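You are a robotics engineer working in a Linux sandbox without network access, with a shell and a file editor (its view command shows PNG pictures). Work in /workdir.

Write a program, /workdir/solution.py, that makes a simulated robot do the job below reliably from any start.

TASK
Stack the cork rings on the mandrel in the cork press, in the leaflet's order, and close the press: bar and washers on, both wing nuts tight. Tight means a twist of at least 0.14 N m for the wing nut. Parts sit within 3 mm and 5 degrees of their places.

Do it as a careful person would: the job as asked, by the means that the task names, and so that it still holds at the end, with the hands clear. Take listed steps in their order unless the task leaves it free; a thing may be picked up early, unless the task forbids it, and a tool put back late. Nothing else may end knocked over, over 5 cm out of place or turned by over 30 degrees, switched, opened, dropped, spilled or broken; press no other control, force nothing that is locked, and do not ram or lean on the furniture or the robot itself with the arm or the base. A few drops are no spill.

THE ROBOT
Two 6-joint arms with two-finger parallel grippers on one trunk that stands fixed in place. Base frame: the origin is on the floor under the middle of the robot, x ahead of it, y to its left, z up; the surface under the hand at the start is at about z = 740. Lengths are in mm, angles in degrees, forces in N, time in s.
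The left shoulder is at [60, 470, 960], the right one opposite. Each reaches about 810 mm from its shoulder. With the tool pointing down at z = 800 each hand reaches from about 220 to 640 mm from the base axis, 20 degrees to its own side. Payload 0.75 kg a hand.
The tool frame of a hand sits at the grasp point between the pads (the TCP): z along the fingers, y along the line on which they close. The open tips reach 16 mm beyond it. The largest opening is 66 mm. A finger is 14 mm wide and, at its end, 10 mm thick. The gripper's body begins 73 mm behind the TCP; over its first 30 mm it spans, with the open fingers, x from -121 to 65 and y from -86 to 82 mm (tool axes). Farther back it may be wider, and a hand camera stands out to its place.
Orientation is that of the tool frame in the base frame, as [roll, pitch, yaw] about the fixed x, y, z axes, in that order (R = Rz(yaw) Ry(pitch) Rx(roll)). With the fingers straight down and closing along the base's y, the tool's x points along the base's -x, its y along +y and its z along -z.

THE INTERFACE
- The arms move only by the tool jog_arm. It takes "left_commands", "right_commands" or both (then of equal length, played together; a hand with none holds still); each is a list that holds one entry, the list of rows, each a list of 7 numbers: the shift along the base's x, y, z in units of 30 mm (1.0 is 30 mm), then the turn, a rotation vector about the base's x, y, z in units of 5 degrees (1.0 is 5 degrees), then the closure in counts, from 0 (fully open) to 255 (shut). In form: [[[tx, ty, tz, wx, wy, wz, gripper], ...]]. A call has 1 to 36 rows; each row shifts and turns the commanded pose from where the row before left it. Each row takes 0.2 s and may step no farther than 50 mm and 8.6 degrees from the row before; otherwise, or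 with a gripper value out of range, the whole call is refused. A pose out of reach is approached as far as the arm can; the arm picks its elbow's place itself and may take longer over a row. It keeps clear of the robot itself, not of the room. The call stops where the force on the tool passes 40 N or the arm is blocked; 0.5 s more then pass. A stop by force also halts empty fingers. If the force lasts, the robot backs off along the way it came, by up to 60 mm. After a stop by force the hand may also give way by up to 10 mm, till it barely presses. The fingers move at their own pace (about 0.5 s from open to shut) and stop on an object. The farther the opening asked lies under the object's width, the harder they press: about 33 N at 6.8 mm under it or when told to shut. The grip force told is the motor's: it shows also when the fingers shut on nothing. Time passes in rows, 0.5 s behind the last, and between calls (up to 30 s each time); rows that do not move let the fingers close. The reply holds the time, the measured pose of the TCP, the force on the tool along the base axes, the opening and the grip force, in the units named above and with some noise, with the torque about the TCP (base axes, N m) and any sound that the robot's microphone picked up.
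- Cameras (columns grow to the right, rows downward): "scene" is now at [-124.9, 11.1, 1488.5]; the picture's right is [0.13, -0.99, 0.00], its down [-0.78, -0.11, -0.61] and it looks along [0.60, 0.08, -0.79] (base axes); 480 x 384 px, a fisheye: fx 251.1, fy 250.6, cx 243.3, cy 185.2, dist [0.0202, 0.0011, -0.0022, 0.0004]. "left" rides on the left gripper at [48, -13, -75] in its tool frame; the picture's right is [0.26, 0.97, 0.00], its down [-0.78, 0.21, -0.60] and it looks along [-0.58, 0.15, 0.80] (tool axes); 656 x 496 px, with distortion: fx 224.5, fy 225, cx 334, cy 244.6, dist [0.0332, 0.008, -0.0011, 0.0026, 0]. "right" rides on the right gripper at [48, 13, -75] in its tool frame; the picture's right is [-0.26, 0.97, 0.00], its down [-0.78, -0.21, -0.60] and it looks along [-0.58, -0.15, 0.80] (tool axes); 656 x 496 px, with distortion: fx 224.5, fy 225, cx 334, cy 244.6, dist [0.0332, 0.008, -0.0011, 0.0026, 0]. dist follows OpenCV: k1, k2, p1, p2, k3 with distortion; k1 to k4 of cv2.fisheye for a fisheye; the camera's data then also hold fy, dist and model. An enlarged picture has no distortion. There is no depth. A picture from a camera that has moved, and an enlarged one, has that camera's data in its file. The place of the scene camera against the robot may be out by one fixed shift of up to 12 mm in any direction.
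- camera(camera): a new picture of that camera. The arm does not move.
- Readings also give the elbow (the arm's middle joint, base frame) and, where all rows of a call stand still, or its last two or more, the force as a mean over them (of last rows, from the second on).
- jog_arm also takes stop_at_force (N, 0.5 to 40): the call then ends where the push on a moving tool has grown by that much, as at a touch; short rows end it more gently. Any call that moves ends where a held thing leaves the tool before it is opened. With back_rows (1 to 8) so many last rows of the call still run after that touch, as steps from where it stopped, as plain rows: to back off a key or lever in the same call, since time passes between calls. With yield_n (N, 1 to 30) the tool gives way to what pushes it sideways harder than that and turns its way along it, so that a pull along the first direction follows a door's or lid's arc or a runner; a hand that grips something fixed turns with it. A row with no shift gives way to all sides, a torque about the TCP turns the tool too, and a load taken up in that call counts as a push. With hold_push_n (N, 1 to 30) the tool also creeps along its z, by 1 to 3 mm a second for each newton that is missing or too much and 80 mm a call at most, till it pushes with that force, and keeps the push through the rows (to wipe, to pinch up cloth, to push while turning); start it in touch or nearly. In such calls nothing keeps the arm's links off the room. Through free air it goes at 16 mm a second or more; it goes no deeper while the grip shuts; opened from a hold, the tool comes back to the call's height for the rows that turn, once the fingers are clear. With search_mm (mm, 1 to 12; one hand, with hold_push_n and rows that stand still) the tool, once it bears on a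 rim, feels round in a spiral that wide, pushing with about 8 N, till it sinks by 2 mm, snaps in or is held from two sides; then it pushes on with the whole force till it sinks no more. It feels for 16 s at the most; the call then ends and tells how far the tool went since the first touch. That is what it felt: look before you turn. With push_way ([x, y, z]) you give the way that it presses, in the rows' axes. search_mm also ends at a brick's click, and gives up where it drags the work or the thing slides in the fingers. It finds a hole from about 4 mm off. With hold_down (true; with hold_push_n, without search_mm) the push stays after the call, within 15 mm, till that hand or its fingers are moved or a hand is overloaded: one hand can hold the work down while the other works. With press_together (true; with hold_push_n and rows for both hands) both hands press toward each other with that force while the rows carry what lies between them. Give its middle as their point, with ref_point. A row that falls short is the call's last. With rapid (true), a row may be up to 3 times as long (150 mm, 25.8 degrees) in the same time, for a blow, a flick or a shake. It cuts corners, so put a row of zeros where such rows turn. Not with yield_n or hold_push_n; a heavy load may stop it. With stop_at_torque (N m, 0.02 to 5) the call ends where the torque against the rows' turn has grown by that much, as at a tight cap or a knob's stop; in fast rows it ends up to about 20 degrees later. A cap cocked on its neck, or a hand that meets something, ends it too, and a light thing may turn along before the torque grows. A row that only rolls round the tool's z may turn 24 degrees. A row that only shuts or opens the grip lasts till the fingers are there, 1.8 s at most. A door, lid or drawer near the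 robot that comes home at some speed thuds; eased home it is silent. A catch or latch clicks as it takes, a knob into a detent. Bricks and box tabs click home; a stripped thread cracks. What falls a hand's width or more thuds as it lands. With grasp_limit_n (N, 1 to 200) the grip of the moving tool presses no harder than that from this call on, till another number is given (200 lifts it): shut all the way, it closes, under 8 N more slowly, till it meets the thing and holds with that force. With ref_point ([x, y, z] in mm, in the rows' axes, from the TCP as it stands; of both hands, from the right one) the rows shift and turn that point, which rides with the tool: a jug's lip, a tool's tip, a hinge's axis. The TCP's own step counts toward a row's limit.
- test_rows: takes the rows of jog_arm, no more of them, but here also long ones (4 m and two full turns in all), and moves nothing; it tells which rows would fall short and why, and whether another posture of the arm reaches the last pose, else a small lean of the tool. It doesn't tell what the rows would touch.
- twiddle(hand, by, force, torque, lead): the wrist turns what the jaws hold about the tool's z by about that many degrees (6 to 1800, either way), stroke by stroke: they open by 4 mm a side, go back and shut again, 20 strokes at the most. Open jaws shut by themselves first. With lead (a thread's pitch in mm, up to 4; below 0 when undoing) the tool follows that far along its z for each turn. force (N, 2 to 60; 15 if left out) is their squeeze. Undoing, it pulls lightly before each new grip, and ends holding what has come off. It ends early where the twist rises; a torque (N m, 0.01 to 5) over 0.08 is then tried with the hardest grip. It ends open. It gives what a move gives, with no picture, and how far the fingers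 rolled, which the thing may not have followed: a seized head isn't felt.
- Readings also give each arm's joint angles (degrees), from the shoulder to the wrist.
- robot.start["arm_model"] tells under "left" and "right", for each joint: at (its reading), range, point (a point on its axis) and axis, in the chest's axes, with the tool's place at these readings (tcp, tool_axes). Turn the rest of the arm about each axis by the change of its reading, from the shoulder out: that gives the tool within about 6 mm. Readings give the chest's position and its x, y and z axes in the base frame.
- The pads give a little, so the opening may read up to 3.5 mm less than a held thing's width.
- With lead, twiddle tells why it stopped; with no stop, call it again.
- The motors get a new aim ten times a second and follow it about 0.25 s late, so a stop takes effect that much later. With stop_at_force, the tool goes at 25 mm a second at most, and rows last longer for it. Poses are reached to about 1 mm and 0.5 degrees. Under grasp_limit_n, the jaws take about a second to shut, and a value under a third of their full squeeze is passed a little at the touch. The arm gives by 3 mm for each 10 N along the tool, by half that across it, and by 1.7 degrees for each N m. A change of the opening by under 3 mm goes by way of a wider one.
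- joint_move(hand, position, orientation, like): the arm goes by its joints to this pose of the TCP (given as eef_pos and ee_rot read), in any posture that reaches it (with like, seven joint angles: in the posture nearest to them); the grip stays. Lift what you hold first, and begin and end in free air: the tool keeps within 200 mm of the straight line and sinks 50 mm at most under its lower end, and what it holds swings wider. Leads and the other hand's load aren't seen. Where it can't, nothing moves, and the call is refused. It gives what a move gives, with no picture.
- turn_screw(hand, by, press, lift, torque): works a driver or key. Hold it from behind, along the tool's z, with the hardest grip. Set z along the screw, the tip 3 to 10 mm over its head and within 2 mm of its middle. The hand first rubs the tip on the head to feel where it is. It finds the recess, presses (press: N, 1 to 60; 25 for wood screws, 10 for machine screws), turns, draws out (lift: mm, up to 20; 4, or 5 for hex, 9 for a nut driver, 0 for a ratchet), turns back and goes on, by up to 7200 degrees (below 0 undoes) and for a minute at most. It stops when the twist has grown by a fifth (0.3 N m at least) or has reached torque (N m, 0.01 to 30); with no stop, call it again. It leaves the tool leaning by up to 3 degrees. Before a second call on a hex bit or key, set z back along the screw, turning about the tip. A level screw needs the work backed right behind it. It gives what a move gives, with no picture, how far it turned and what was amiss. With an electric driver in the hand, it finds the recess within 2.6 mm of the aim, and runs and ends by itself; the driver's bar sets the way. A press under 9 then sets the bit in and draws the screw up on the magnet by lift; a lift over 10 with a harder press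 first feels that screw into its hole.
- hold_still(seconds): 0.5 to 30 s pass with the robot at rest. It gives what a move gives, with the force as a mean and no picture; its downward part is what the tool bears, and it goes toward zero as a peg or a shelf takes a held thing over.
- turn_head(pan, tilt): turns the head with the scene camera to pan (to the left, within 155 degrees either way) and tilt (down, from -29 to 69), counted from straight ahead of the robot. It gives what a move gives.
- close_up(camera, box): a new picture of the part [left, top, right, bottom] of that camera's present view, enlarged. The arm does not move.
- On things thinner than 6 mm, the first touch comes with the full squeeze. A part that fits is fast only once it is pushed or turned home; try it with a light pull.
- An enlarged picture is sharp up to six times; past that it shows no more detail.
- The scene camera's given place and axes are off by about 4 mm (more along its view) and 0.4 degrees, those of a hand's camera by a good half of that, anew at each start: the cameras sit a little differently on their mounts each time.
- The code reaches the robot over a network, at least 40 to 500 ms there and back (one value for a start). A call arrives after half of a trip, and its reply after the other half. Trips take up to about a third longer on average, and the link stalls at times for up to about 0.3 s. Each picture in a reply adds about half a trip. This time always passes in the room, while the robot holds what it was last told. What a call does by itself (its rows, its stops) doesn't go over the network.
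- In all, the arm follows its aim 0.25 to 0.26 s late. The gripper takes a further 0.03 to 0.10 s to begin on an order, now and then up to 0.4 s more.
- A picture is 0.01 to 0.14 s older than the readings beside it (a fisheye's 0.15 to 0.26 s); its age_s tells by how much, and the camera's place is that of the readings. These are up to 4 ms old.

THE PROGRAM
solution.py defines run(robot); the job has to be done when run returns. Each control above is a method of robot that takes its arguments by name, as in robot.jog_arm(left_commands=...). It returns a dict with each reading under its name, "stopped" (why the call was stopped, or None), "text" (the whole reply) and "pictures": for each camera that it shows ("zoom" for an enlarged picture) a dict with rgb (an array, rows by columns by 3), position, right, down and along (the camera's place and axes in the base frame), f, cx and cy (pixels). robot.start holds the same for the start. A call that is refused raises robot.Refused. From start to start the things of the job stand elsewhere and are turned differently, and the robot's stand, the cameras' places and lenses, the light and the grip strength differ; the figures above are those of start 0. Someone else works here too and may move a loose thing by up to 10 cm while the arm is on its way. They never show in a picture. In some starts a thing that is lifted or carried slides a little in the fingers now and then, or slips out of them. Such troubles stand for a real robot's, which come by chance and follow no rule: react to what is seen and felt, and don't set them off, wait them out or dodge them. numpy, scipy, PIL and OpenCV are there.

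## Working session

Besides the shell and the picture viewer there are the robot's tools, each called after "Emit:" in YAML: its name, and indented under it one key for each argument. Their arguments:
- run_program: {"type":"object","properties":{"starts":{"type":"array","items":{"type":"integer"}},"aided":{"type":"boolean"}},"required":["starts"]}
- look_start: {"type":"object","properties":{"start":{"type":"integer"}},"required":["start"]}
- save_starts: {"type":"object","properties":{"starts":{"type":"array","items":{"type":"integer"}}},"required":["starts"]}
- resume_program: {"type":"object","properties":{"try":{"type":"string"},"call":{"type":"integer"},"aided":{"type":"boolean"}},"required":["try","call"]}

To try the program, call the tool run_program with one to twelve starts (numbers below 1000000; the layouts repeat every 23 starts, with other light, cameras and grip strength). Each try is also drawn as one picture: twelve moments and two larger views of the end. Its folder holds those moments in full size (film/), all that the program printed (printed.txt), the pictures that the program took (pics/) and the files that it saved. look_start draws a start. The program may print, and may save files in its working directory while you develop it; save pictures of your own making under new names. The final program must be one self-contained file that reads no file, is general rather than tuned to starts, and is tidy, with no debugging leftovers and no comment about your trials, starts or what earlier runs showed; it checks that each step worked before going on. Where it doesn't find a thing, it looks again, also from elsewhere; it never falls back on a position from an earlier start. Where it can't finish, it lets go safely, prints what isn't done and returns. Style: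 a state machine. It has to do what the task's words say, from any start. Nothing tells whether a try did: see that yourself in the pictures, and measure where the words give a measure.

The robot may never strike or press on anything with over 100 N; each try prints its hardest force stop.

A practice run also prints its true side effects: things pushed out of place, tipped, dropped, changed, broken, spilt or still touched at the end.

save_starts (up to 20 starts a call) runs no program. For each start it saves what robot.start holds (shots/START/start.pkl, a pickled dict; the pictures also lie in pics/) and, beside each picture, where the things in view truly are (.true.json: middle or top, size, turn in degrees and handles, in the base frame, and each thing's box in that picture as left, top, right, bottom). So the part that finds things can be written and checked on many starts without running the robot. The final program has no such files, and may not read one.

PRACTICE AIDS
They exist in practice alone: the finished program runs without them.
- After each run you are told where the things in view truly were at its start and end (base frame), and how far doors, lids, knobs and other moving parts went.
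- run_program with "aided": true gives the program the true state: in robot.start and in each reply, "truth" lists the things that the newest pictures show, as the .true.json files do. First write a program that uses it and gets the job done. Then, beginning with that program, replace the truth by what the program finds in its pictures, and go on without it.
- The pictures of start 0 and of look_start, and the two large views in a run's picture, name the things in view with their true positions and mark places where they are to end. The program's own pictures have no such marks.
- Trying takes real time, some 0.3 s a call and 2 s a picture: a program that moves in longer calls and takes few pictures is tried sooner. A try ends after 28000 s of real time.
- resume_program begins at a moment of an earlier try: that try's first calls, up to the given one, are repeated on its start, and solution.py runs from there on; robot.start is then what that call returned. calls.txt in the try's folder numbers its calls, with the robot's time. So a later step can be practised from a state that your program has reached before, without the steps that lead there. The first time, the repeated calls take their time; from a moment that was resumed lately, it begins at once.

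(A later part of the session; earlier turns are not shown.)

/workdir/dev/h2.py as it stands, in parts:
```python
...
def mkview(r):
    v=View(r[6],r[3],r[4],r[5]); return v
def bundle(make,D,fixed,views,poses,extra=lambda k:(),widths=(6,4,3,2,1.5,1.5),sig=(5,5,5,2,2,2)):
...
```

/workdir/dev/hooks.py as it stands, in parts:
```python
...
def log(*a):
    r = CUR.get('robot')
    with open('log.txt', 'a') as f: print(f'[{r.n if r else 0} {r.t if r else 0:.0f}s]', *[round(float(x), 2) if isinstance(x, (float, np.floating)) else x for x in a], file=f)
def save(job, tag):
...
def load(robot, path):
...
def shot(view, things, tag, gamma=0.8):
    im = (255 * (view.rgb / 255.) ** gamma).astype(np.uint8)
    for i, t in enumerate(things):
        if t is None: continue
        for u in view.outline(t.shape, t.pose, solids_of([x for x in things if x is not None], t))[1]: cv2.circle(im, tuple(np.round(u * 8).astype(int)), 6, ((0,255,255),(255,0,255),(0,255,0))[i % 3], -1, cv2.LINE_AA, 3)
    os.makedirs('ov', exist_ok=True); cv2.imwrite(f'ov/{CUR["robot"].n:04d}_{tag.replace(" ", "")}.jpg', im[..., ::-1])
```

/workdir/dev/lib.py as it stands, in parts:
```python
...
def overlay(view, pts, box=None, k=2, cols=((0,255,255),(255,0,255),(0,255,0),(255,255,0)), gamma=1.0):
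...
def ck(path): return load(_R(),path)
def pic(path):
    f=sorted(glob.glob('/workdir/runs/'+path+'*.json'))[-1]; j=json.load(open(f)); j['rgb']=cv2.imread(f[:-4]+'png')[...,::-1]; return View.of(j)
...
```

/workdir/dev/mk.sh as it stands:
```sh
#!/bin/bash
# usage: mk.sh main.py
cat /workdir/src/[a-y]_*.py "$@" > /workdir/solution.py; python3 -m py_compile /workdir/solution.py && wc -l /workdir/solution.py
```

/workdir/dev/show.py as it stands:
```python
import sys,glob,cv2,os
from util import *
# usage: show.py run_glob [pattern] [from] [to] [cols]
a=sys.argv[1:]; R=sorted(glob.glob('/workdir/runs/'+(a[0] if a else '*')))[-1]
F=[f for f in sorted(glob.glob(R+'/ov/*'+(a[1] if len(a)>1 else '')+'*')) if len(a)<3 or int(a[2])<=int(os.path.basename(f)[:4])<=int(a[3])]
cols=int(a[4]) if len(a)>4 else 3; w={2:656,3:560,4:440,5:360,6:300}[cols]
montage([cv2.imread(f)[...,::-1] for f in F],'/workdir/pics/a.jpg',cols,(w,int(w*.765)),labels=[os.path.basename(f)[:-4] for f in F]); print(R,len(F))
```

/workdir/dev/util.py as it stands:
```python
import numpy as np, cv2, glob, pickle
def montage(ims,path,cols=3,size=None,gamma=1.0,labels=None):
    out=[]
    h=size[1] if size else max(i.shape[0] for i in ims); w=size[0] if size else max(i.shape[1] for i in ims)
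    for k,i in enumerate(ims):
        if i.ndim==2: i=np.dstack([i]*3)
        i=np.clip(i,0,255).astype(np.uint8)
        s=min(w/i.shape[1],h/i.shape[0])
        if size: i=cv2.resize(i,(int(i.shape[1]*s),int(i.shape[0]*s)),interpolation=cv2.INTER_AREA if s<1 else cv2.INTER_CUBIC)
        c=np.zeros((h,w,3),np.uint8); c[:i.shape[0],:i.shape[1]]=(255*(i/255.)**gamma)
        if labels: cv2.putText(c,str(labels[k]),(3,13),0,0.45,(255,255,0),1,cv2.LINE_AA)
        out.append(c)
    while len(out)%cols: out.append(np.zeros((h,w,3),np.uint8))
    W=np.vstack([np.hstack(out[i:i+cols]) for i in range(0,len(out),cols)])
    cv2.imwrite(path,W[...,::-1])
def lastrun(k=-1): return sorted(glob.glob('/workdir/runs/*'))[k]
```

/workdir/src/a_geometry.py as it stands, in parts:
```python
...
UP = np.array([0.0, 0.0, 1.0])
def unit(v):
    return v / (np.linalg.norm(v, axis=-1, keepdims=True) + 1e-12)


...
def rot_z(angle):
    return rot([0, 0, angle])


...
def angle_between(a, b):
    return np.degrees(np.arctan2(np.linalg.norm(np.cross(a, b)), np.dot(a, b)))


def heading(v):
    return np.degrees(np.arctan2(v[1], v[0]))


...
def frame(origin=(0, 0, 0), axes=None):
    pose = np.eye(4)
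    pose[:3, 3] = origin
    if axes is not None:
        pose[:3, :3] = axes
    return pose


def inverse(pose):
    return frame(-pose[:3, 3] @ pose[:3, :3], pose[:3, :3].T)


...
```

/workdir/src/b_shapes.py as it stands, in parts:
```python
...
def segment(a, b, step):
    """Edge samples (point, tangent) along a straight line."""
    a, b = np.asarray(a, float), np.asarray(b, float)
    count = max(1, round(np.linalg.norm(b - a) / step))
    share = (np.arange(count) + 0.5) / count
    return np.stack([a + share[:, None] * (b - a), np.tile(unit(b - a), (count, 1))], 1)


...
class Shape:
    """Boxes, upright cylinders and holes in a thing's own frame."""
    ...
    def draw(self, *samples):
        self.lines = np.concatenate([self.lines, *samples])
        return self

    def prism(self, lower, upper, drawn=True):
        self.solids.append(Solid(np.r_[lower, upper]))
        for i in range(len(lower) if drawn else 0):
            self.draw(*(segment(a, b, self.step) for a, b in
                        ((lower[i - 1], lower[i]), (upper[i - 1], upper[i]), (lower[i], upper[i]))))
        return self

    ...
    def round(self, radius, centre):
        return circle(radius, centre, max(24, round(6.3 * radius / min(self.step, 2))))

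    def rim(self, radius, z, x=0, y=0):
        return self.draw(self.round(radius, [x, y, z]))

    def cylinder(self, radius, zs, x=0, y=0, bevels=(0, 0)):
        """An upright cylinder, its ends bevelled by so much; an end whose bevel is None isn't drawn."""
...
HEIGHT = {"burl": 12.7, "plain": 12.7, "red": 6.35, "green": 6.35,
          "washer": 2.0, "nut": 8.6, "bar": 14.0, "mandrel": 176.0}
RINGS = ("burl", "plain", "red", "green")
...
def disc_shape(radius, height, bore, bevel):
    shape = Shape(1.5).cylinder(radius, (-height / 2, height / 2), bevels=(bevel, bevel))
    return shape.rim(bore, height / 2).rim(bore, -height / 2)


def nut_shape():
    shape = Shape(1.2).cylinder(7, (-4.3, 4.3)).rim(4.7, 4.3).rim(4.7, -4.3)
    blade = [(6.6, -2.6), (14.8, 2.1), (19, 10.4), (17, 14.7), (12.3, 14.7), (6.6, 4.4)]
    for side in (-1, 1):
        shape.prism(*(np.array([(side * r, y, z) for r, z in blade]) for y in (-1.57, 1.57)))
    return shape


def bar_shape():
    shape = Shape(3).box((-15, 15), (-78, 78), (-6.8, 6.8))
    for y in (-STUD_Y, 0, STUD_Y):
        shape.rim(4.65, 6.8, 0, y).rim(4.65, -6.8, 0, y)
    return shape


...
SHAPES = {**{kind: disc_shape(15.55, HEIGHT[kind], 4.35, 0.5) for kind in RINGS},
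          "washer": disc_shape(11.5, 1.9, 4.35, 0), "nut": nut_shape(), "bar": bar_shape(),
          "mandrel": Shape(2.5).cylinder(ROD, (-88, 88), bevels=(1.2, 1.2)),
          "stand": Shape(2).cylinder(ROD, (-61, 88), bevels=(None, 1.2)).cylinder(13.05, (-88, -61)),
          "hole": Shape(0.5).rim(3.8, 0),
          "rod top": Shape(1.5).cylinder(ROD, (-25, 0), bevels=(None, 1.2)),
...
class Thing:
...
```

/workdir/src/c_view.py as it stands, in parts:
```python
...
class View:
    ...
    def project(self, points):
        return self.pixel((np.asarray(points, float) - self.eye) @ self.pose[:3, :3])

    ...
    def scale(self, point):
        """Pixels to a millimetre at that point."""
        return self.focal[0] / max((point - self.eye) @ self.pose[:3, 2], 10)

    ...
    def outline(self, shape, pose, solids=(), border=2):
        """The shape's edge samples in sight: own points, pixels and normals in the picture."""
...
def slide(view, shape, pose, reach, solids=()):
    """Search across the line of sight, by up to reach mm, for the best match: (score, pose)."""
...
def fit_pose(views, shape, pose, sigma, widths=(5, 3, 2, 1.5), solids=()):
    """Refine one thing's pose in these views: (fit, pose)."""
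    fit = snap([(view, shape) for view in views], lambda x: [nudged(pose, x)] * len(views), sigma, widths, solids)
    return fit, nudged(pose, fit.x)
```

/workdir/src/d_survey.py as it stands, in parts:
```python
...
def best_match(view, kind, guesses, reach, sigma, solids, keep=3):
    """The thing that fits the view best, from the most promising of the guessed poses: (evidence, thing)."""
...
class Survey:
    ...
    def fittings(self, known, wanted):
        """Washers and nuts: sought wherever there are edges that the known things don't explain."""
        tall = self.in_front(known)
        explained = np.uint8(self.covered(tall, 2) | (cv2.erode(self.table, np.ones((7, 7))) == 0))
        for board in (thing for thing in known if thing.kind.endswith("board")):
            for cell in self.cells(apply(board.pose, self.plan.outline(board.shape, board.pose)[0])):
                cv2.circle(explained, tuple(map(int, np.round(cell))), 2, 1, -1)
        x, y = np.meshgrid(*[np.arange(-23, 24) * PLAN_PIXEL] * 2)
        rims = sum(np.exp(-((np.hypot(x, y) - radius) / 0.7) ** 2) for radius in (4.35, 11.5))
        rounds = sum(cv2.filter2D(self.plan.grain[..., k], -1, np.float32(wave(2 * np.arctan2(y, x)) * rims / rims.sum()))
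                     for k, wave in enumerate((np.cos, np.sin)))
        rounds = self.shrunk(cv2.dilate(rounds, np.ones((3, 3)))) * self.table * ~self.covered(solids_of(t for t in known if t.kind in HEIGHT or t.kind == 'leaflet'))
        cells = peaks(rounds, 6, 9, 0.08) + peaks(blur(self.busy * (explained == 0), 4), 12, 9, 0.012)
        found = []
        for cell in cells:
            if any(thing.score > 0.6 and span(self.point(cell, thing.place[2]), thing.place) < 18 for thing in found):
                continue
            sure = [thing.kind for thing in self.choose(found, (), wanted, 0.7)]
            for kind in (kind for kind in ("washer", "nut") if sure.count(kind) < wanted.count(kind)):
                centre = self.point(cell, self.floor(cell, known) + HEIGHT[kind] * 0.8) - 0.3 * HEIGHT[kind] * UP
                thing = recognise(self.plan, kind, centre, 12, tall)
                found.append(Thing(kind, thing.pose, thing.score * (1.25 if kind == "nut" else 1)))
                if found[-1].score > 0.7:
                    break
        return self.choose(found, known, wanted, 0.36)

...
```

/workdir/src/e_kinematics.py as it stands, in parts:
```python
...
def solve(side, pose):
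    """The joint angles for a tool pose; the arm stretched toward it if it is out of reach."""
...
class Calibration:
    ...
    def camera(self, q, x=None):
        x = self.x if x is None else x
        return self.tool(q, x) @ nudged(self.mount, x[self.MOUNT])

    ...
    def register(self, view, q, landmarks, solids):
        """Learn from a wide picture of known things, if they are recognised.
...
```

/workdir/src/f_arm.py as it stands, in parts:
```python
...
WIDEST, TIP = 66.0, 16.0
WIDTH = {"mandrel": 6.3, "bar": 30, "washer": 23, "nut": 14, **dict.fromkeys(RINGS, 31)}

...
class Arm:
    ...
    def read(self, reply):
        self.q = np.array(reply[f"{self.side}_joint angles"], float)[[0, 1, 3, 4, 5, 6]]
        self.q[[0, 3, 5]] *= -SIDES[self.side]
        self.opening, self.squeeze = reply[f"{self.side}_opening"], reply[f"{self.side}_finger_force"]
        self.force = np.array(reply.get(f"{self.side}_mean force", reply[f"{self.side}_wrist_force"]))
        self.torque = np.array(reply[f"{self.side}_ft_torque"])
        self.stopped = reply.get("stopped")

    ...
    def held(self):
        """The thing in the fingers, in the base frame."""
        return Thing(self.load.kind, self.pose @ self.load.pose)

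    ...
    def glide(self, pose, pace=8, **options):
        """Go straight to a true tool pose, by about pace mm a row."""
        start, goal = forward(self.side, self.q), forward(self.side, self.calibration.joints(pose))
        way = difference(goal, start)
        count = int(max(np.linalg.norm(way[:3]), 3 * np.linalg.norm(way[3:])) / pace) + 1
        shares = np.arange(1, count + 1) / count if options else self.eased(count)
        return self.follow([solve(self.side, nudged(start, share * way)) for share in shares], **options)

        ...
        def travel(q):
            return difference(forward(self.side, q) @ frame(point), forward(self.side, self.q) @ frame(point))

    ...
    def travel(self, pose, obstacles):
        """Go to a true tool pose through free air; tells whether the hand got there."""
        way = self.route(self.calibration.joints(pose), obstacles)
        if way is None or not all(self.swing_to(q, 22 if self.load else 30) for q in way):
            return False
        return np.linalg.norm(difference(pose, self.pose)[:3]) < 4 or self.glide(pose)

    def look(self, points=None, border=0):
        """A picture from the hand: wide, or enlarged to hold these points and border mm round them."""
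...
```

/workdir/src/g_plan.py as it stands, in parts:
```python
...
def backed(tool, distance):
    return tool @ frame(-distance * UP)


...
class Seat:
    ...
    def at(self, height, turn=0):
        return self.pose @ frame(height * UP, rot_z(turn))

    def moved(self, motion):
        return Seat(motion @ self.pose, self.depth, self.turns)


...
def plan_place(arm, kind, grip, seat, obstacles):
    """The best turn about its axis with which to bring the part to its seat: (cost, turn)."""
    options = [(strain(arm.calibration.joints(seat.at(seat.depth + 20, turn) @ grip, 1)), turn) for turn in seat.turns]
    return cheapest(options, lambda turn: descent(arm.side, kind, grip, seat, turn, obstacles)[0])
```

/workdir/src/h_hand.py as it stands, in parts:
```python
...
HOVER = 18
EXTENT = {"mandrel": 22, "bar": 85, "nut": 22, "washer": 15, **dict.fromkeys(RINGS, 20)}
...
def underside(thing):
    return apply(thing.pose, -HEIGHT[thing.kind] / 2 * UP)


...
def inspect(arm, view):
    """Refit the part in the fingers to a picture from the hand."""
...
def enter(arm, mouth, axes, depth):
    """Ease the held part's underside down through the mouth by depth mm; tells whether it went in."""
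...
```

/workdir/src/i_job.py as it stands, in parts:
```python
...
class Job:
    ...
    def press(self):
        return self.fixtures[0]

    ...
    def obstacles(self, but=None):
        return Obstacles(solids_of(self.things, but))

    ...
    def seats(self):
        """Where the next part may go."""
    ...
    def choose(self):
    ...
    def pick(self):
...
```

```bash
cd /workdir; cat > dev/x6.py <<'EOF'
def fresh(robot, path):
    job = load(robot, path)
    job.arm = job.part = job.grasp = job.seat = None
    job.fixtures = [Thing(t.kind, t.pose, t.score) for t in job.fixtures]
    job.loose = [Thing(t.kind, t.pose, t.score) for t in job.loose]
    return job
def fake(job, n):
    while len(job.placed) < n:
        job.placed.append(Thing(job.kind, job.seats()[0].pose))
def seen(job, arm, pose, tag):
    view = arm.look([pose[:3, 3]], 30)
    g = [pose @ frame(axes=rot_z(a)) for a in range(0, 180, 15)]
    found = best_match(view, 'nut', g, 5, [2, 2, 2, 3, 3, 8], ())[1]
    log(tag, 'nut', found.score, found.place - job.press.place, 'tilt', found.tilt, 'yaw', heading(found.pose[:3, 0]))
    shot(view, [found], tag); return found
def run(robot):
    job = fresh(robot, '013_start1/ck/0044*'); robot = job.robot
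    try:
        fake(job, 16)
        job.choose(); job.placed_keep = job.placed; 
        job.pick()
        arm, kind = job.arm, 'nut'
        grip = inverse(arm.load.pose)
        cost, turn = plan_place(arm, kind, grip, job.seat, job.obstacles())
        arm.travel(job.seat.at(job.seat.depth + HOVER, turn) @ grip, job.obstacles())
        job.placed = []
        view, motion = job.register(arm, [job.press])
        seat = job.seat.moved(motion)
        shot(view, [Thing("press", motion @ job.press.pose)], 'wide')
        mouth = underside(Thing(kind, seat.at(seat.depth)))
        view = arm.look([mouth, underside(arm.held)], EXTENT[kind] + 4)
        inspect(arm, view)
        shot(view, [Thing("press", motion @ job.press.pose), arm.held], 'hover')
        log('enter', enter(arm, mouth, seat.at(0, turn)[:3, :3], 3))
        view = arm.look([mouth], 30); inspect(arm, view); shot(view, [Thing("press", motion @ job.press.pose), arm.held], 'entered')
        log('at', underside(arm.held) - mouth, arm.held.tilt)
        save(job, 'entered')
        for k in range(3):
            c = frame(arm.held.place)
            ok = arm.glide(c @ frame(-0.1 * UP, rot_z(-20)) @ inverse(c) @ arm.pose, 8, touch=True)
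            log('turned', ok, underside(arm.held) - mouth, arm.held.tilt, arm.bearing, arm.force, arm.torque, arm.opening)
        view = arm.look([mouth], 30); inspect(arm, view); shot(view, [arm.held], 'turned')
        pose = arm.held.pose
        arm.grip(30); arm.load = None
        seen(job, arm, pose, 'released')
        arm.glide(backed(arm.pose, 25))
        seen(job, arm, pose, 'backed')
        save(job, 'released')
    except Exception: log(traceback.format_exc())
EOF
dev/mk.sh dev/hooks.py dev/x6.py
```

```text
1803 /workdir/solution.py
```

Emit:
resume_program:
  try: "013_start1"
  call: 44

```text
start 1: the program ran to its end; ended at 130 s after 11 calls; force stops 0; side effects: none; picture: runs/021_start1/film.png
truly, at the start (base frame, mm): burl cork ring middle [591.0, 445.0, 746.0], turned -141.0 degrees; burl cork ring middle [327.0, 75.0, 746.0], turned 105.0 degrees; trim cork ring middle [318.0, 133.0, 743.0], turned -108.0 degrees; plain cork ring middle [270.0, 236.0, 746.0], turned -123.0 degrees; plain cork ring middle [461.0, 520.0, 746.0], turned 109.0 degrees; plain cork ring middle [340.0, 275.0, 757.0], turned -125.0 degrees; trim cork ring middle [514.0, 100.0, 743.0], turned 40.0 degrees; plain cork ring middle [424.0, 126.0, 750.0], turned -13.0 degrees; plain cork ring middle [552.0, 176.0, 746.0], turned 104.0 degrees; plain cork ring middle [319.0, 469.0, 746.0], turned -150.0 degrees; trim cork ring middle [569.0, 304.0, 743.0], turned -55.0 degrees; burl cork ring middle [474.0, 390.0, 758.0], turned 86.0 degrees; steel mandrel middle [460.0, -324.0, 836.0], turned 97.0 degrees; press bar middle [504.0, -145.0, 752.0], turned 47.0 degrees; wide washer middle [385.0, -373.0, 746.0], turned -90.0 degrees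; wide washer middle [333.0, -96.0, 741.0], turned 90.0 degrees
truly, at the end (base frame, mm): burl cork ring middle [591.0, 445.0, 746.0], turned -141.0 degrees; burl cork ring middle [327.0, 75.0, 746.0], turned 105.0 degrees; trim cork ring middle [318.0, 133.0, 743.0], turned -108.0 degrees; plain cork ring middle [270.0, 236.0, 746.0], turned -123.0 degrees; plain cork ring middle [461.0, 520.0, 746.0], turned 109.0 degrees; plain cork ring middle [340.0, 275.0, 757.0], turned -125.0 degrees; plain cork ring middle [424.0, 126.0, 750.0], turned -13.0 degrees; plain cork ring middle [552.0, 176.0, 746.0], turned 104.0 degrees; plain cork ring middle [319.0, 469.0, 746.0], turned -150.0 degrees; trim cork ring middle [569.0, 304.0, 743.0], turned -55.0 degrees; burl cork ring middle [474.0, 390.0, 758.0], turned 86.0 degrees; press bar middle [504.0, -145.0, 752.0], turned 47.0 degrees; wide washer middle [333.0, -96.0, 741.0], turned 90.0 degrees; wing nut middle [306.0, -59.0, 749.0], turned -5.0 degrees; wing nut middle [514.0, -59.0, 749.0], turned -87.0 degrees; hardware board middle [386.0, -262.0, 758.0], turned -83.0 degrees
```

```bash
cd /workdir; cat $(ls -d runs/* | tail -1)/log.txt | cut -c1-220; cd dev; python3 show.py '*' '' 0 999 3
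```

```text
[44 0s] grasp nut 1.84 ('right', 10, array([307.64, -64.19, 744.6 ]), np.float64(2.421934545298627))
[49 121s] register True [-0.73  0.01 -0.22 -0.23  0.08  0.17]
[50 121s] sight nut 0.48 [ 0.6  -0.53  2.21  1.48  0.3   0.2 ] [308.24 -64.72 746.82] 1.0
[54 130s] settle True [-0.19 -0.61  0.16  0.21 -0.31 -0.06] -2.42
[55 130s] sight nut 0.41 [ 0.29  0.51 -0.3   0.72  0.19 -0.21] [308.53 -64.21 746.51] 0.57
[55 130s] FAIL sight
[55 130s] Traceback (most recent call last):
  File "solution.py", line 1777, in run
    grip = inverse(arm.load.pose)
                   ^^^^^^^^^^^^^
AttributeError: 'NoneType' object has no attribute 'pose'

/workdir/runs/021_start1 2
```

View /workdir/pics/a.jpg

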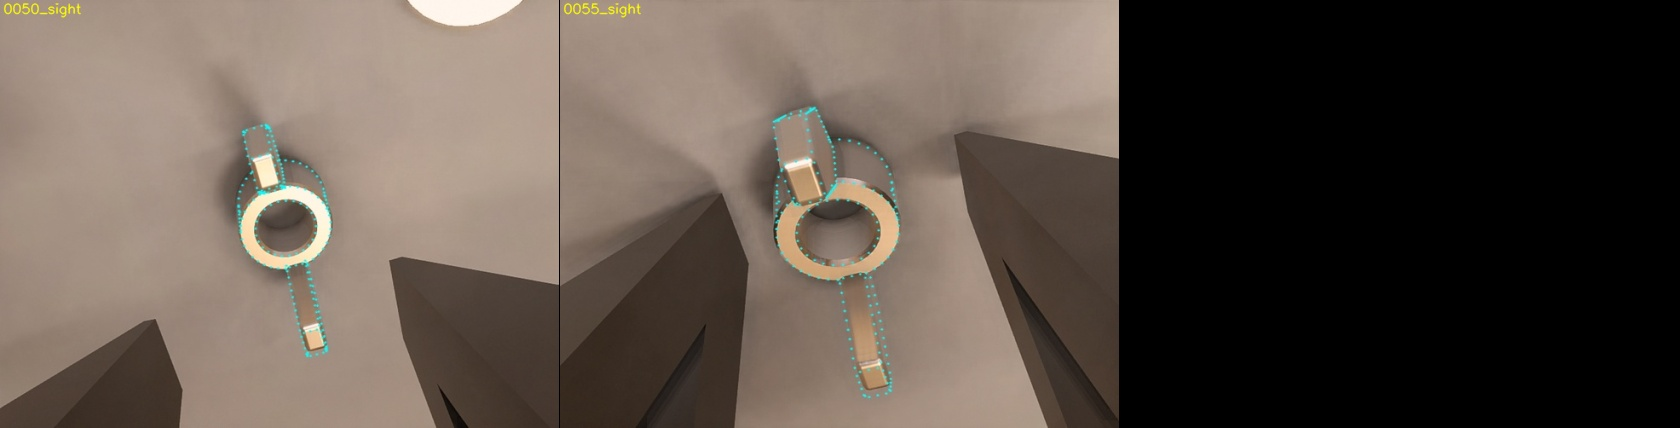

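```bash
cd /workdir/dev; cat h2.py; cat x4.py | cut -c1-220; ls ../runs/020_start1/pics | tail -30; ls ../runs/021_start1/pics | tail; python3 - <<'EOF'
import pickle
d=pickle.load(open('/workdir/runs/020_start1/views.pkl','rb')) if 0 else None
EOF
```

```text
from lib import *
from scipy.spatial import KDTree
P,V=pickle.load(open('/workdir/runs/020_start1/views.pkl','rb'))
def mkview(r):
    v=View(r[6],r[3],r[4],r[5]); return v
def bundle(make,D,fixed,views,poses,extra=lambda k:(),widths=(6,4,3,2,1.5,1.5),sig=(5,5,5,2,2,2)):
    keys=[k for k in D if k not in fixed]; n=len(keys)
    for w in widths:
        sh=make(**D); alt=[make(**{**D,k:D[k]+.001}) for k in keys]; J=[];R=[];W=[]
        for i,(v,pose) in enumerate(zip(views,poses)):
            eye=apply(inverse(pose),v.eye); E=sh.edges(eye)[:,0]; own,px,nm=v.outline(sh,pose,extra(i)); idx=KDTree(E).query(own)[1]
            off,wo=v.nearest_edges(px,nm,w); j=np.zeros((len(px),n+6*len(views)))
            for a,s in enumerate(alt):
                E2=s.edges(eye)[:,0]
                if len(E2)==len(E): j[:,a]=((v.project(apply(pose,E2[idx]))-px)*nm).sum(1)/.001
            j[:,n+6*i:n+6*i+6]=jacobian(lambda x:((v.project(apply(nudged(pose,x),own))-px)*nm).sum(1),np.zeros(6),np.full(6,.001))[1]
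            J.append(j);R.append(off);W.append(wo)
        J,R,W=map(np.concatenate,(J,R,W)); x=np.zeros(J.shape[1]); pr=np.diag(np.r_[[1.5]*n,list(sig)*len(views)]**-2.)
        for s in (.7,.5,.4,.3,.3):
            wt=W/(1+((R-J@x)/(w*s))**2)**2*4; H=J.T@(J*wt[:,None])+pr; x=np.linalg.solve(H,J.T@(wt*R))
        for a,k in enumerate(keys): D[k]+=x[a]
        poses=[nudged(p,x[n+6*i:n+6*i+6]) for i,p in enumerate(poses)]
    sd=np.sqrt(np.diag(np.linalg.inv(H))); print(' '.join(f'{k}={D[k]:.2f}({sd[a]:.2f})' for a,k in enumerate(keys)),'med',np.median(np.abs(R-J@x)))
    return poses
if __name__=='__main__':
    def press(pl,pw,ph,p0,bl,bw,bh,sy,sr,sh,sc,tr,scx,scy,scr,scz):
        s=Shape(3).box((-pl,pl),(-pw,pw),(p0,ph)).box((-bl,bl),(-bw,bw),(ph,bh))
        for side in (-1,1):
            s.cylinder(sr,(bh,sh-sc),0,side*sy); s.rim(tr,sh,0,side*sy).rim(scr,scz,scx,side*scy).rim(scr,scz,-scx,side*scy)
        return s
    D=dict(pl=38.2,pw=105,ph=4,p0=0,bl=30,bw=80,bh=30,sy=58,sr=3.95,sh=185.7,sc=1,tr=3.1,scx=24,scy=93,scr=3.4,scz=4.6)
    R=[r for r in V if r[0]=='press']; views=[mkview(r) for r in R]
    for v,r in zip(views,R): v.blinds=fingers(v.pose@inverse(ck('019_start1/ck/0212*').arms[r[1]].calibration.mount),66)
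    poses=[slide(v,SHAPES['press'],P,8)[1] for v in views]
    stack=Shape(2).cylinder(15.5,(30,55.4)).cylinder(3.2,(50,180)).solids
    poses=bundle(press,D,('sy','bh'),views,poses,lambda k:[s.at(P) for s in stack])
    for p,r in zip(poses,R): print(r[1],difference(p,P))
    # rod top by triangulation
    A=np.zeros((3,3));b=np.zeros(3)
    for v,p in zip(views,poses):
        v.pose=inverse(p)@v.pose; v.blinds=[]
    f,t=fit_pose(views[:3]+views[5:8],SHAPES['rod top'],frame([-4,4,180],rot([-1.5,-1.5,0])),[4,4,3,1,1,0],(12,8,5,3,2,1.5)); print(f.score,t[:3,3])
    montage([overlay(v,[v.outline(press(**D),np.eye(4))[1],v.outline(SHAPES['rod top'],t)[1]],None,1.4) for v in (views[0],views[3],views[6],views[7])],'/workdir/pics/a.jpg',2,(918,694))
def eye_pose(arm, target, azimuth, elevation, distance):
    axes = pointing(azimuth, max(90 - elevation - 15, 0))
    eye = target - distance * (rot_z(azimuth) @ rot_y(elevation))[:, 0]
    return frame(eye - axes @ arm.calibration.mount[:3, 3], axes)
def run(robot):
    job = load(robot, '019_start1/ck/0212*'); robot = job.robot; out = []
    c = job.press.place + 100 * UP
    for side in ('left', 'right'):
        arm = job.arms[side]; s = SIDES[side]; arm.grip(66)
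        for az, el, d in ((-25, 20, 250), (-55, 30, 280), (-5, 35, 240), (-40, 55, 280), (-75, 25, 280)):
            pose = eye_pose(arm, c, s * az, el, d)
            if strain(arm.calibration.joints(pose)) > 5: log('skip'); continue
            if not arm.travel(pose, job.obstacles()): log('fail'); continue
            v = arm.look(np.concatenate([x.corners for x in job.press.solids]), 5)
            out.append(('press', side, arm.q, v.pose, v.focal, v.centre, v.rgb, arm.opening)); shot(v, [job.press], 'press')
        if side == 'right':
            for t in job.loose:
                if t.kind in ('bar', 'nut', 'washer'):
                    for az, el in ((70, 55), (20, 35)):
                        pose = eye_pose(arm, t.place, az, el, 190 if t.kind == 'bar' else 150)
                        if strain(arm.calibration.joints(pose)) > 5 or min(job.obstacles().room(side, pose, 66)) < 8: log('skip'); continue
                        if not arm.travel(pose, job.obstacles()): log('fail'); continue
                        v = arm.look([t.place], 85 if t.kind == 'bar' else 28)
                        out.append((t.kind, t.pose, arm.q, v.pose, v.focal, v.centre, v.rgb, arm.opening)); shot(v, [t], t.kind)
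        job.park(arm)
    pickle.dump((job.press.pose, out), open('views.pkl', 'wb'))
259_zoom.json
259_zoom.png
261_zoom.json
261_zoom.png
264_zoom.json
264_zoom.png
267_zoom.json
267_zoom.png
273_zoom.json
273_zoom.png
276_zoom.json
276_zoom.png
278_zoom.json
278_zoom.png
281_zoom.json
281_zoom.png
284_zoom.json
284_zoom.png
286_zoom.json
286_zoom.png
289_zoom.json
289_zoom.png
291_zoom.json
291_zoom.png
293_zoom.json
293_zoom.png
298_zoom.json
298_zoom.png
301_zoom.json
301_zoom.png
066_right.json
066_right.png
067_zoom.json
067_zoom.png
073_zoom.json
073_zoom.png
```

```bash
cd /workdir/dev; cat > i1.py <<'EOF'
from h2 import *
R=[r for r in V if r[0] in ('nut','washer','bar')]
print([(r[0],r[1][:3,3].round()) for r in R])
ims=[overlay(mkview(r),[],(128,48,528,448) if r[0]!='bar' else (80,0,576,496),1.0,gamma=.8) for r in R]
montage(ims,'/workdir/pics/a.jpg',4,(420,420))
EOF
python3 i1.py
```

```text
[('bar', array([ 506., -151.,  752.])), ('nut', array([308., -64., 745.])), ('nut', array([308., -64., 745.])), ('washer', array([ 334., -101.,  742.])), ('washer', array([ 334., -101.,  742.])), ('nut', array([516., -64., 745.])), ('washer', array([ 387., -379.,  746.]))]
```

View /workdir/pics/a.jpg

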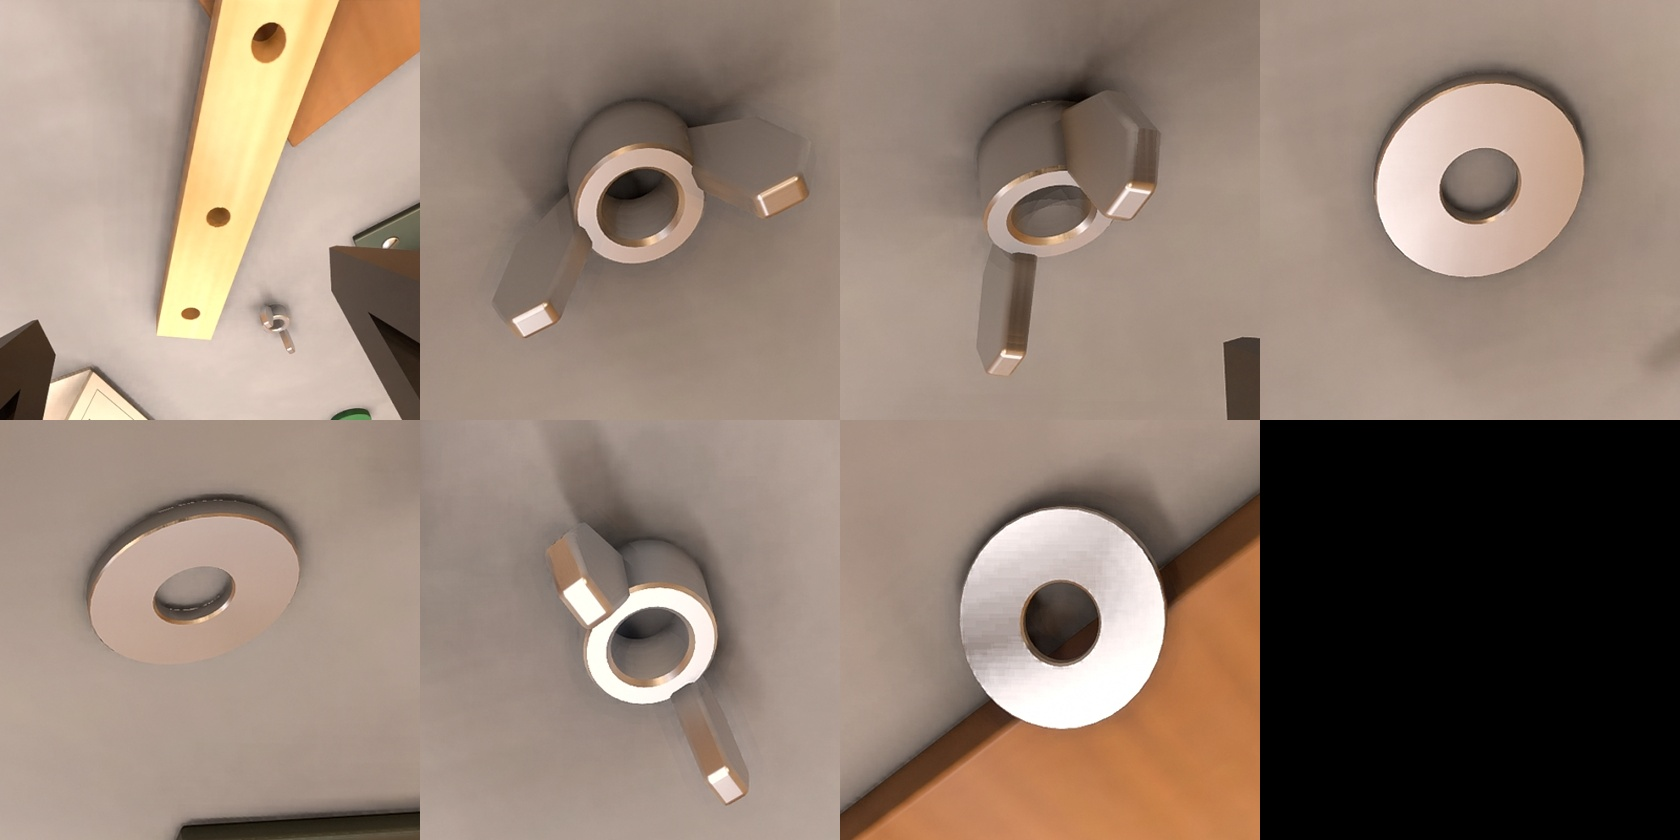

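```bash
cd /workdir/dev; cat > i2.py <<'EOF'
from h2 import *
def nut(R,b,bore,top,r0,z0,r1,z1,r2,z2,r3,zt,r4,r5,z5,t,w,f0,f1):
    shape = Shape(1.0).cylinder(R, (-4.3, top),bevels=(b,b)).rim(bore, top).rim(bore,-4.3)
    blade = [(r0,z0), (r1,z1), (r2,z2), (r3,zt), (r4,zt), (r5,z5)]
    for side in (-1, 1):
        faces=[np.array([(side * r, y, z) for r, z in blade]) for y in (-t, t)]
        shape.prism(*faces,drawn=False)
        for f in faces:
            for k in (0,1,2,4): shape.draw(np.stack([f[k]+(f[k+1]-f[k])*((np.arange(7)+.5)/7)[:,None],np.tile(unit(f[k+1]-f[k]),(7,1))],1))
        c=np.array([(side*f0,-w,zt+.2),(side*f1,-w,zt+.2),(side*f1,w,zt+.2),(side*f0,w,zt+.2)])
        for k in range(4): shape.draw(np.stack([c[k-1]+(c[k]-c[k-1])*((np.arange(4)+.5)/4)[:,None],np.tile(unit(c[k]-c[k-1]),(4,1))],1))
    return shape
D=dict(R=7,b=.4,bore=4.6,top=4.3,r0=6.6,z0=-2.6,r1=14.8,z1=2.1,r2=18.8,z2=10.2,r3=16.7,zt=14.4,r4=12.4,r5=6.6,z5=4.4,t=1.5,w=1.1,f0=12.5,f1=16.3)
R=[r for r in V if r[0]=='nut']; views=[mkview(r) for r in R]; P0=[frame([*r[1][:2,3],744.3],rot_z(heading(r[1][:3,0]))) for r in R]
job=ck('013_start1/ck/0044*'); cal=job.arms['right'].calibration
for n in ('067','073'):
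    v=pic(f'021_start1/pics/{n}_zoom'); q=solve('right',v.pose@inverse(cal.mount)); v.pose=cal.camera(q); views.append(v); P0.append(P0[0])
poses=[]
for v,p in zip(views,P0):
    p=slide(v,nut(**D),p,6)[1]; f,p=fit_pose([v],nut(**D),p,[4,4,3,1,1,8],(12,8,5,3,2,1.5)); print(f.score,p[:3,3]); poses.append(p)
poses=bundle(nut,D,('R',),views,poses,sig=(3,3,3,1,1,4),widths=(6,5,4,3,3,2,2,1.5,1.5))
for v,p in zip(views,poses): print(p[:3,3],angle_between(p[:3,2],UP),fit_pose([v],nut(**D),p,[4,4,3,1,1,8],(2,1.5))[0].score)
ims=[]
for v,p in zip(views,poses):
    c=v.project(p[:3,3]+5*UP); h=24*v.scale(p[:3,3]); ims.append(overlay(v,[v.outline(nut(**D),p)[1]],(c[0]-h,c[1]-h,c[0]+h,c[1]+h),280/h,gamma=.8))
montage(ims,'/workdir/pics/a.jpg',3,(560,560))
def washer(R,b,bore,h): return disc_shape(R,h,bore,b)
D=dict(R=11.5,b=.25,bore=4.35,h=2.); R=[r for r in V if r[0]=='washer']; views=[mkview(r) for r in R]
poses=[fit_pose([v],washer(**D),slide(v,washer(**D),r[1],6)[1],[4,4,3,3,3,0],(12,8,5,3,2,1.5))[1] for v,r in zip(views,R)]
poses=bundle(washer,D,('R',),views,poses,sig=(3,3,3,3,3,.01))
for v,p in zip(views,poses): print(p[:3,3],angle_between(p[:3,2],UP),fit_pose([v],washer(**D),p,[4,4,3,1,1,8],(2,1.5))[0].score,fit_pose([v],SHAPES['washer'],p,[4,4,3,1,1,8],(2,1.5))[0].score)
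EOF
python3 i2.py
```

```text
0.42201400531050093 [305.52 -67.32 745.06]
0.4170925858568604 [303.64 -66.29 743.73]
0.3738801826697748 [513.89 -63.96 745.63]
0.42767334378587635 [306.25 -64.17 747.06]
0.4004099174693934 [308.38 -66.01 749.21]
b=0.46(0.02) bore=4.65(0.01) top=4.18(0.04) r0=6.57(1.30) z0=-2.56(0.76) r1=13.97(0.06) z1=1.75(0.08) r2=17.49(0.03) z2=8.89(0.07) r3=15.57(0.04) zt=13.47(0.05) r4=11.68(0.03) r5=6.65(0.73) z5=4.37(1.31) t=1.62(0.01) w=1.00(0.01) f0=11.75(0.02) f1=15.52(0.03) med 0.2945882157637402
[304.34 -71.08 751.99] 0.7961187660135625 0.6149738124515668
[298.08 -68.95 749.23] 0.34723983820341014 0.6448315318194578
[512.65 -69.17 753.3 ] 0.9632722841851779 0.7370167363781035
[308.43 -64.49 750.71] 0.8712404180845084 0.6218052708764641
[308.86 -66.23 749.9 ] 0.7671152616017208 0.7089753105381951
b=0.22(0.02) bore=4.52(0.01) h=2.07(0.05) med 0.19021540913068932
[ 331.36 -105.58  744.55] 0.7247602471015934 0.7651471061985451 0.5298523838857271
[ 327.78 -104.98  741.56] 0.2680761457485267 0.7556433042828096 0.49976113544023515
[ 384.33 -381.59  750.14] 27.373437023322122 0.8366870411690543 0.5595663732669613
```

View /workdir/pics/a.jpg

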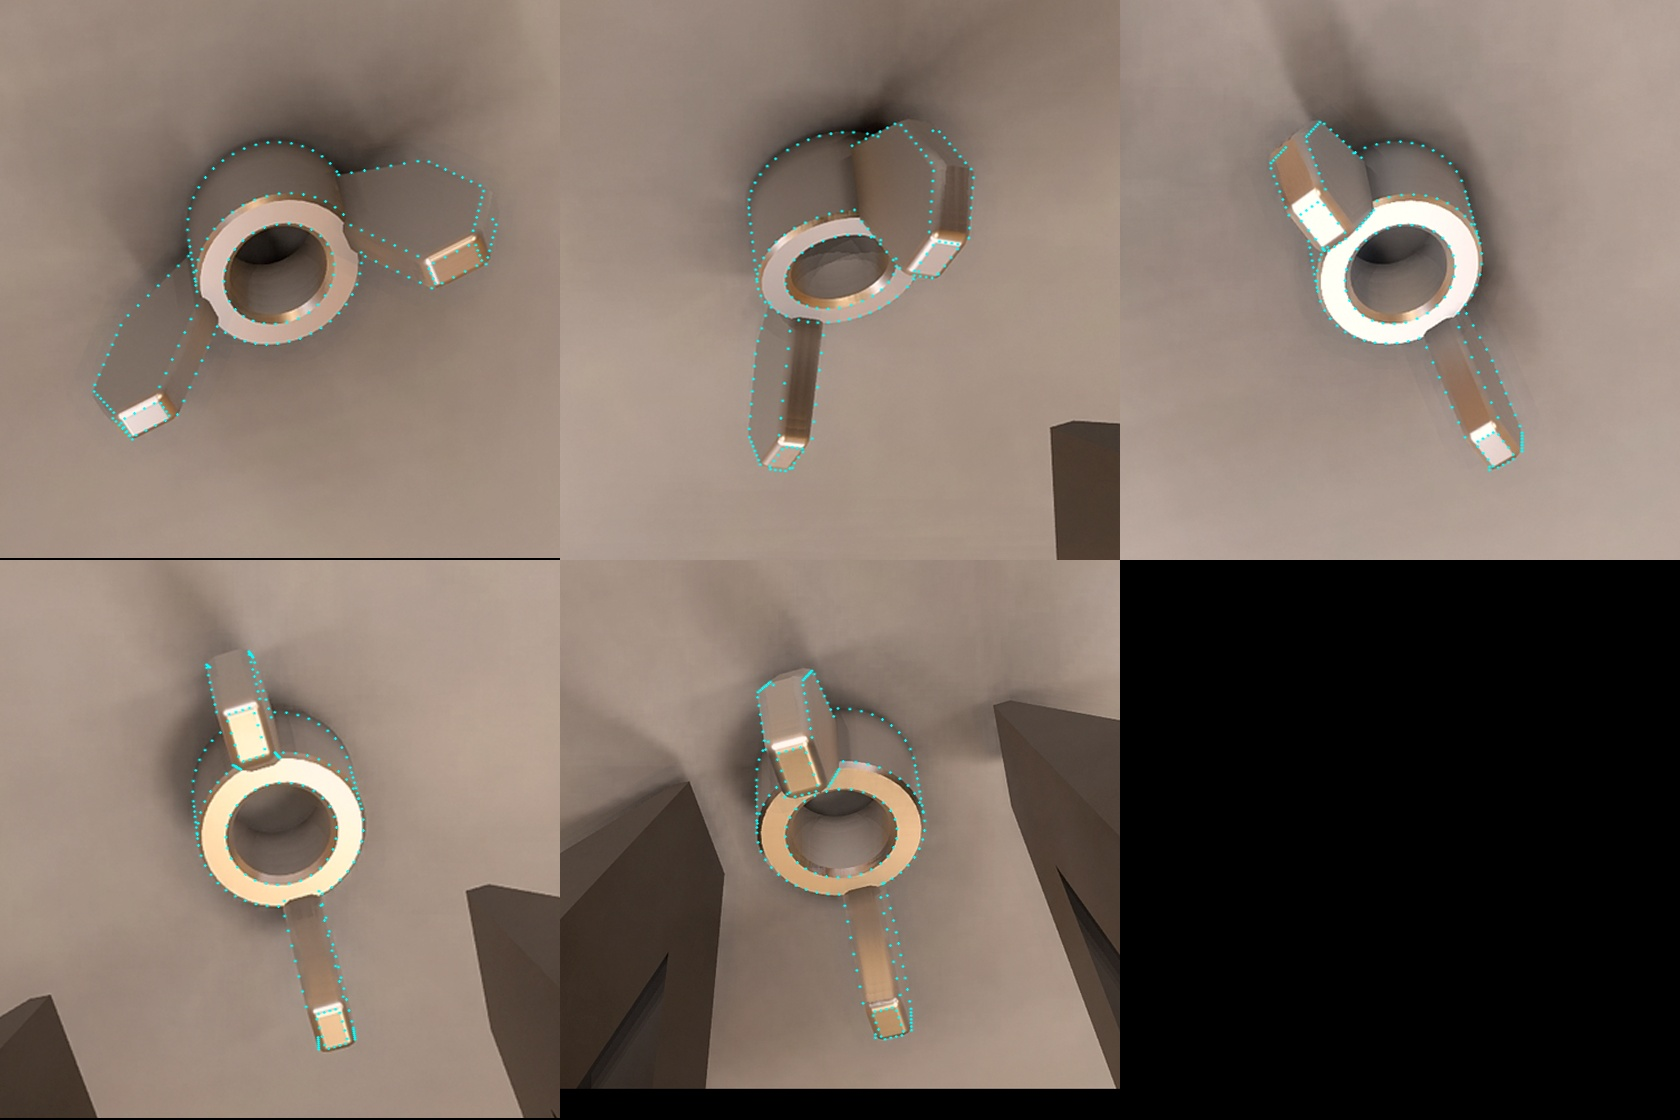

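```bash
cd /workdir; f=$(find . -name "*.true.json" | head -1); python3 - <<'EOF'
import json,glob
seen={}
for f in glob.glob('/workdir/**/*.true.json',recursive=True):
    d=json.load(open(f)); T=d if isinstance(d,list) else d.get('things',d)
    for t in T:
        if isinstance(t,dict) and any(k in t.get('name','') for k in ('washer','nut','bar')): seen.setdefault(t['name'],set()).add(str(t.get('size'))+str(round(t.get('tilt',0))))
for k,v in seen.items(): print(k,list(v)[:12])
EOF
```

```text
press bar ['[156.0, 30.0, 14.0]3', '[156.0, 30.0, 14.0]19', '[156.0, 30.0, 14.0]10', '[156.0, 30.0, 14.0]4', '[156.0, 30.0, 14.0]7', '[156.0, 30.0, 14.0]0', '[156.0, 30.0, 14.0]8', '[156.0, 30.0, 14.0]23', '[156.0, 30.0, 14.0]5', '[156.0, 30.0, 14.0]9']
wide washer ['[23.0, 23.0, 2.0]11', '[23.0, 23.0, 2.0]37', '[23.0, 23.0, 2.0]0', '[23.0, 23.0, 2.0]25', '[23.0, 23.0, 2.0]26', '[23.0, 23.0, 2.0]27', '[23.0, 23.0, 2.0]22']
wing nut ['[38.0, 14.0, 19.0]0', '[38.0, 14.0, 19.0]117']
```

```bash
cd /workdir; python3 - <<'EOF'
import re
p='src/b_shapes.py'; s=open(p).read()
a=s.index('def nut_shape'); b=s.index('def bar_shape')
s=s[:a]+'''def nut_shape():
    shape = disc_shape(7.4, HEIGHT["nut"], 4.92, 0.49)
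    wing = [(7.0, -2.65), (14.77, 1.9), (18.49, 9.44), (16.46, 14.28), (12.35, 14.28), (7.0, 4.66)]
    crest = [(12.42, -1.06), (16.4, -1.06), (16.4, 1.06), (12.42, 1.06)]
    for side in (-1, 1):
        faces = [np.array([(side * r, y, z) for r, z in wing]) for y in (-1.7, 1.7)]
        top = np.array([(side * r, y, 14.5) for r, y in crest])
        shape.prism(*faces, drawn=False).draw(*(segment(top[k - 1], top[k], 0.9) for k in range(4)))
        shape.draw(*(segment(face[k], face[k + 1], 1.3) for face in faces for k in (0, 1, 2, 4)))
    return shape


'''+s[b:]
s=s.replace('"nut": 8.6','"nut": 9.0').replace('disc_shape(11.5, 1.9, 4.35, 0)','disc_shape(11.7, HEIGHT["washer"], 4.6, 0.22)')
open(p,'w').write(s)
EOF
sed -i 's/"washer": 23, "nut": 14,/"washer": 23.4, "nut": 14.6,/' src/f_arm.py; sed -i 's/for radius in (4.35, 11.5))/for radius in (4.5, 11.6))/' src/d_survey.py; dev/mk.sh dev/hooks.py dev/x6.py
```

```text
1807 /workdir/solution.py
```

Emit:
resume_program:
  try: "013_start1"
  call: 44

```text
start 1: the program ran to its end; ended at 174 s after 31 calls; force stops 0; side effects: none; picture: runs/022_start1/film.png
truly, at the start (base frame, mm): burl cork ring middle [591.0, 445.0, 746.0], turned -141.0 degrees; burl cork ring middle [327.0, 75.0, 746.0], turned 105.0 degrees; trim cork ring middle [318.0, 133.0, 743.0], turned -108.0 degrees; plain cork ring middle [270.0, 236.0, 746.0], turned -123.0 degrees; plain cork ring middle [461.0, 520.0, 746.0], turned 109.0 degrees; plain cork ring middle [340.0, 275.0, 757.0], turned -125.0 degrees; trim cork ring middle [514.0, 100.0, 743.0], turned 40.0 degrees; plain cork ring middle [424.0, 126.0, 750.0], turned -13.0 degrees; plain cork ring middle [552.0, 176.0, 746.0], turned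 104.0 degrees; plain cork ring middle [319.0, 469.0, 746.0], turned -150.0 degrees; trim cork ring middle [569.0, 304.0, 743.0], turned -55.0 degrees; burl cork ring middle [474.0, 390.0, 758.0], turned 86.0 degrees; steel mandrel middle [460.0, -324.0, 836.0], turned 97.0 degrees; press bar middle [504.0, -145.0, 752.0], turned 47.0 degrees; wide washer middle [385.0, -373.0, 746.0], turned -90.0 degrees; wide washer middle [333.0, -96.0, 741.0], turned 90.0 degrees
truly, at the end (base frame, mm): burl cork ring middle [591.0, 445.0, 746.0], turned -141.0 degrees; burl cork ring middle [327.0, 75.0, 746.0], turned 105.0 degrees; trim cork ring middle [318.0, 133.0, 743.0], turned -108.0 degrees; plain cork ring middle [270.0, 236.0, 746.0], turned -123.0 degrees; plain cork ring middle [461.0, 520.0, 746.0], turned 109.0 degrees; plain cork ring middle [340.0, 275.0, 757.0], turned -125.0 degrees; trim cork ring middle [514.0, 100.0, 743.0], turned 40.0 degrees; plain cork ring middle [424.0, 126.0, 750.0], turned -13.0 degrees; plain cork ring middle [552.0, 176.0, 746.0], turned 104.0 degrees; plain cork ring middle [319.0, 469.0, 746.0], turned -150.0 degrees; trim cork ring middle [569.0, 304.0, 743.0], turned -55.0 degrees; burl cork ring middle [474.0, 390.0, 758.0], turned 86.0 degrees; steel mandrel middle [460.0, -324.0, 836.0], turned 97.0 degrees; press bar middle [504.0, -145.0, 752.0], turned 47.0 degrees; wide washer middle [385.0, -373.0, 746.0], turned -90.0 degrees; wing nut middle [425.0, -38.0, 935.0], turned -178.0 degrees
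```

```bash
cd /workdir; cat $(ls -d runs/* | tail -1)/log.txt | cut -c1-220; cd dev; python3 show.py '*' '' 0 999 3
```

```text
[44 0s] grasp nut 1.83 ('right', 10, array([307.64, -64.19, 744.6 ]), np.float64(2.421934545298627))
[49 123s] register True [-0.9   0.09 -0.38 -0.17  0.13  0.12]
[50 123s] sight nut 0.68 [-0.2   0.14  0.65  1.94  0.55  0.47] [307.44 -64.05 745.25] 0.75
[55 133s] settle True [-0.32 -0.18 -0.62  0.42 -0.21 -0.01] -2.89
[56 133s] sight nut 0.69 [ 0.17  0.29  0.78  0.54 -0.7   0.01] [307.61 -63.76 746.03] 0.14
[57 135s] settle True [ 0.42  0.98 -0.79  0.12  0.05 -0.15] -0.59
[58 137s] gripped 12.9 33.3
[62 152s] register True [-0.18  0.49  0.12  0.17 -0.14  0.02]
[63 152s] inspect 0.73 [ 0.16  0.08  0.39 -0.29 -0.03  0.27] 12.9
[64 155s]   near [0.23 0.04 2.61] 1.77
[65 157s]   sink -4.0 -> [ 0.06 -0.02 -0.51] miss [ 0.07 -0.01] 7.7 0.38
[66 159s]   sink -4.51 -> [0.34 0.3  0.53] miss [0.33 0.29] 12.74 6.46
[66 159s] enter False
[67 159s] inspect 0.76 [ 1.01  0.04 -0.25  0.21 -0.68  0.07] 12.9
[67 159s] at [-0.16 -0.53  0.61] 0.23
[67 159s] == checkpoint entered
[68 163s] turned True [-0.73 -0.51  0.25] 0.5 1.01 [ -9.92 -11.97   1.04] [ 0.29 -0.01  0.05] 12.9
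[69 165s] turned True [-0.53 -1.14 -0.49] 2.1 1.53 [-10.48 -13.91   1.58] [0.35 0.01 0.09] 13.0
[70 168s] turned True [-0.92 -0.87 -0.48] 4.07 1.17 [-5.43 -7.31  1.19] [0.23 0.06 0.04] 13.0
[71 168s] inspect 0.67 [-0.03 -0.    0.01 -3.47  1.46  0.06] 13.0
[73 171s] released nut 0.78 [ -0.69 -58.42 190.74] tilt 0.35 yaw -178.51
[75 174s] backed nut 0.64 [ -1.09 -57.98 190.97] tilt 0.66 yaw -178.37
[75 174s] == checkpoint released
/workdir/runs/022_start1 8
```

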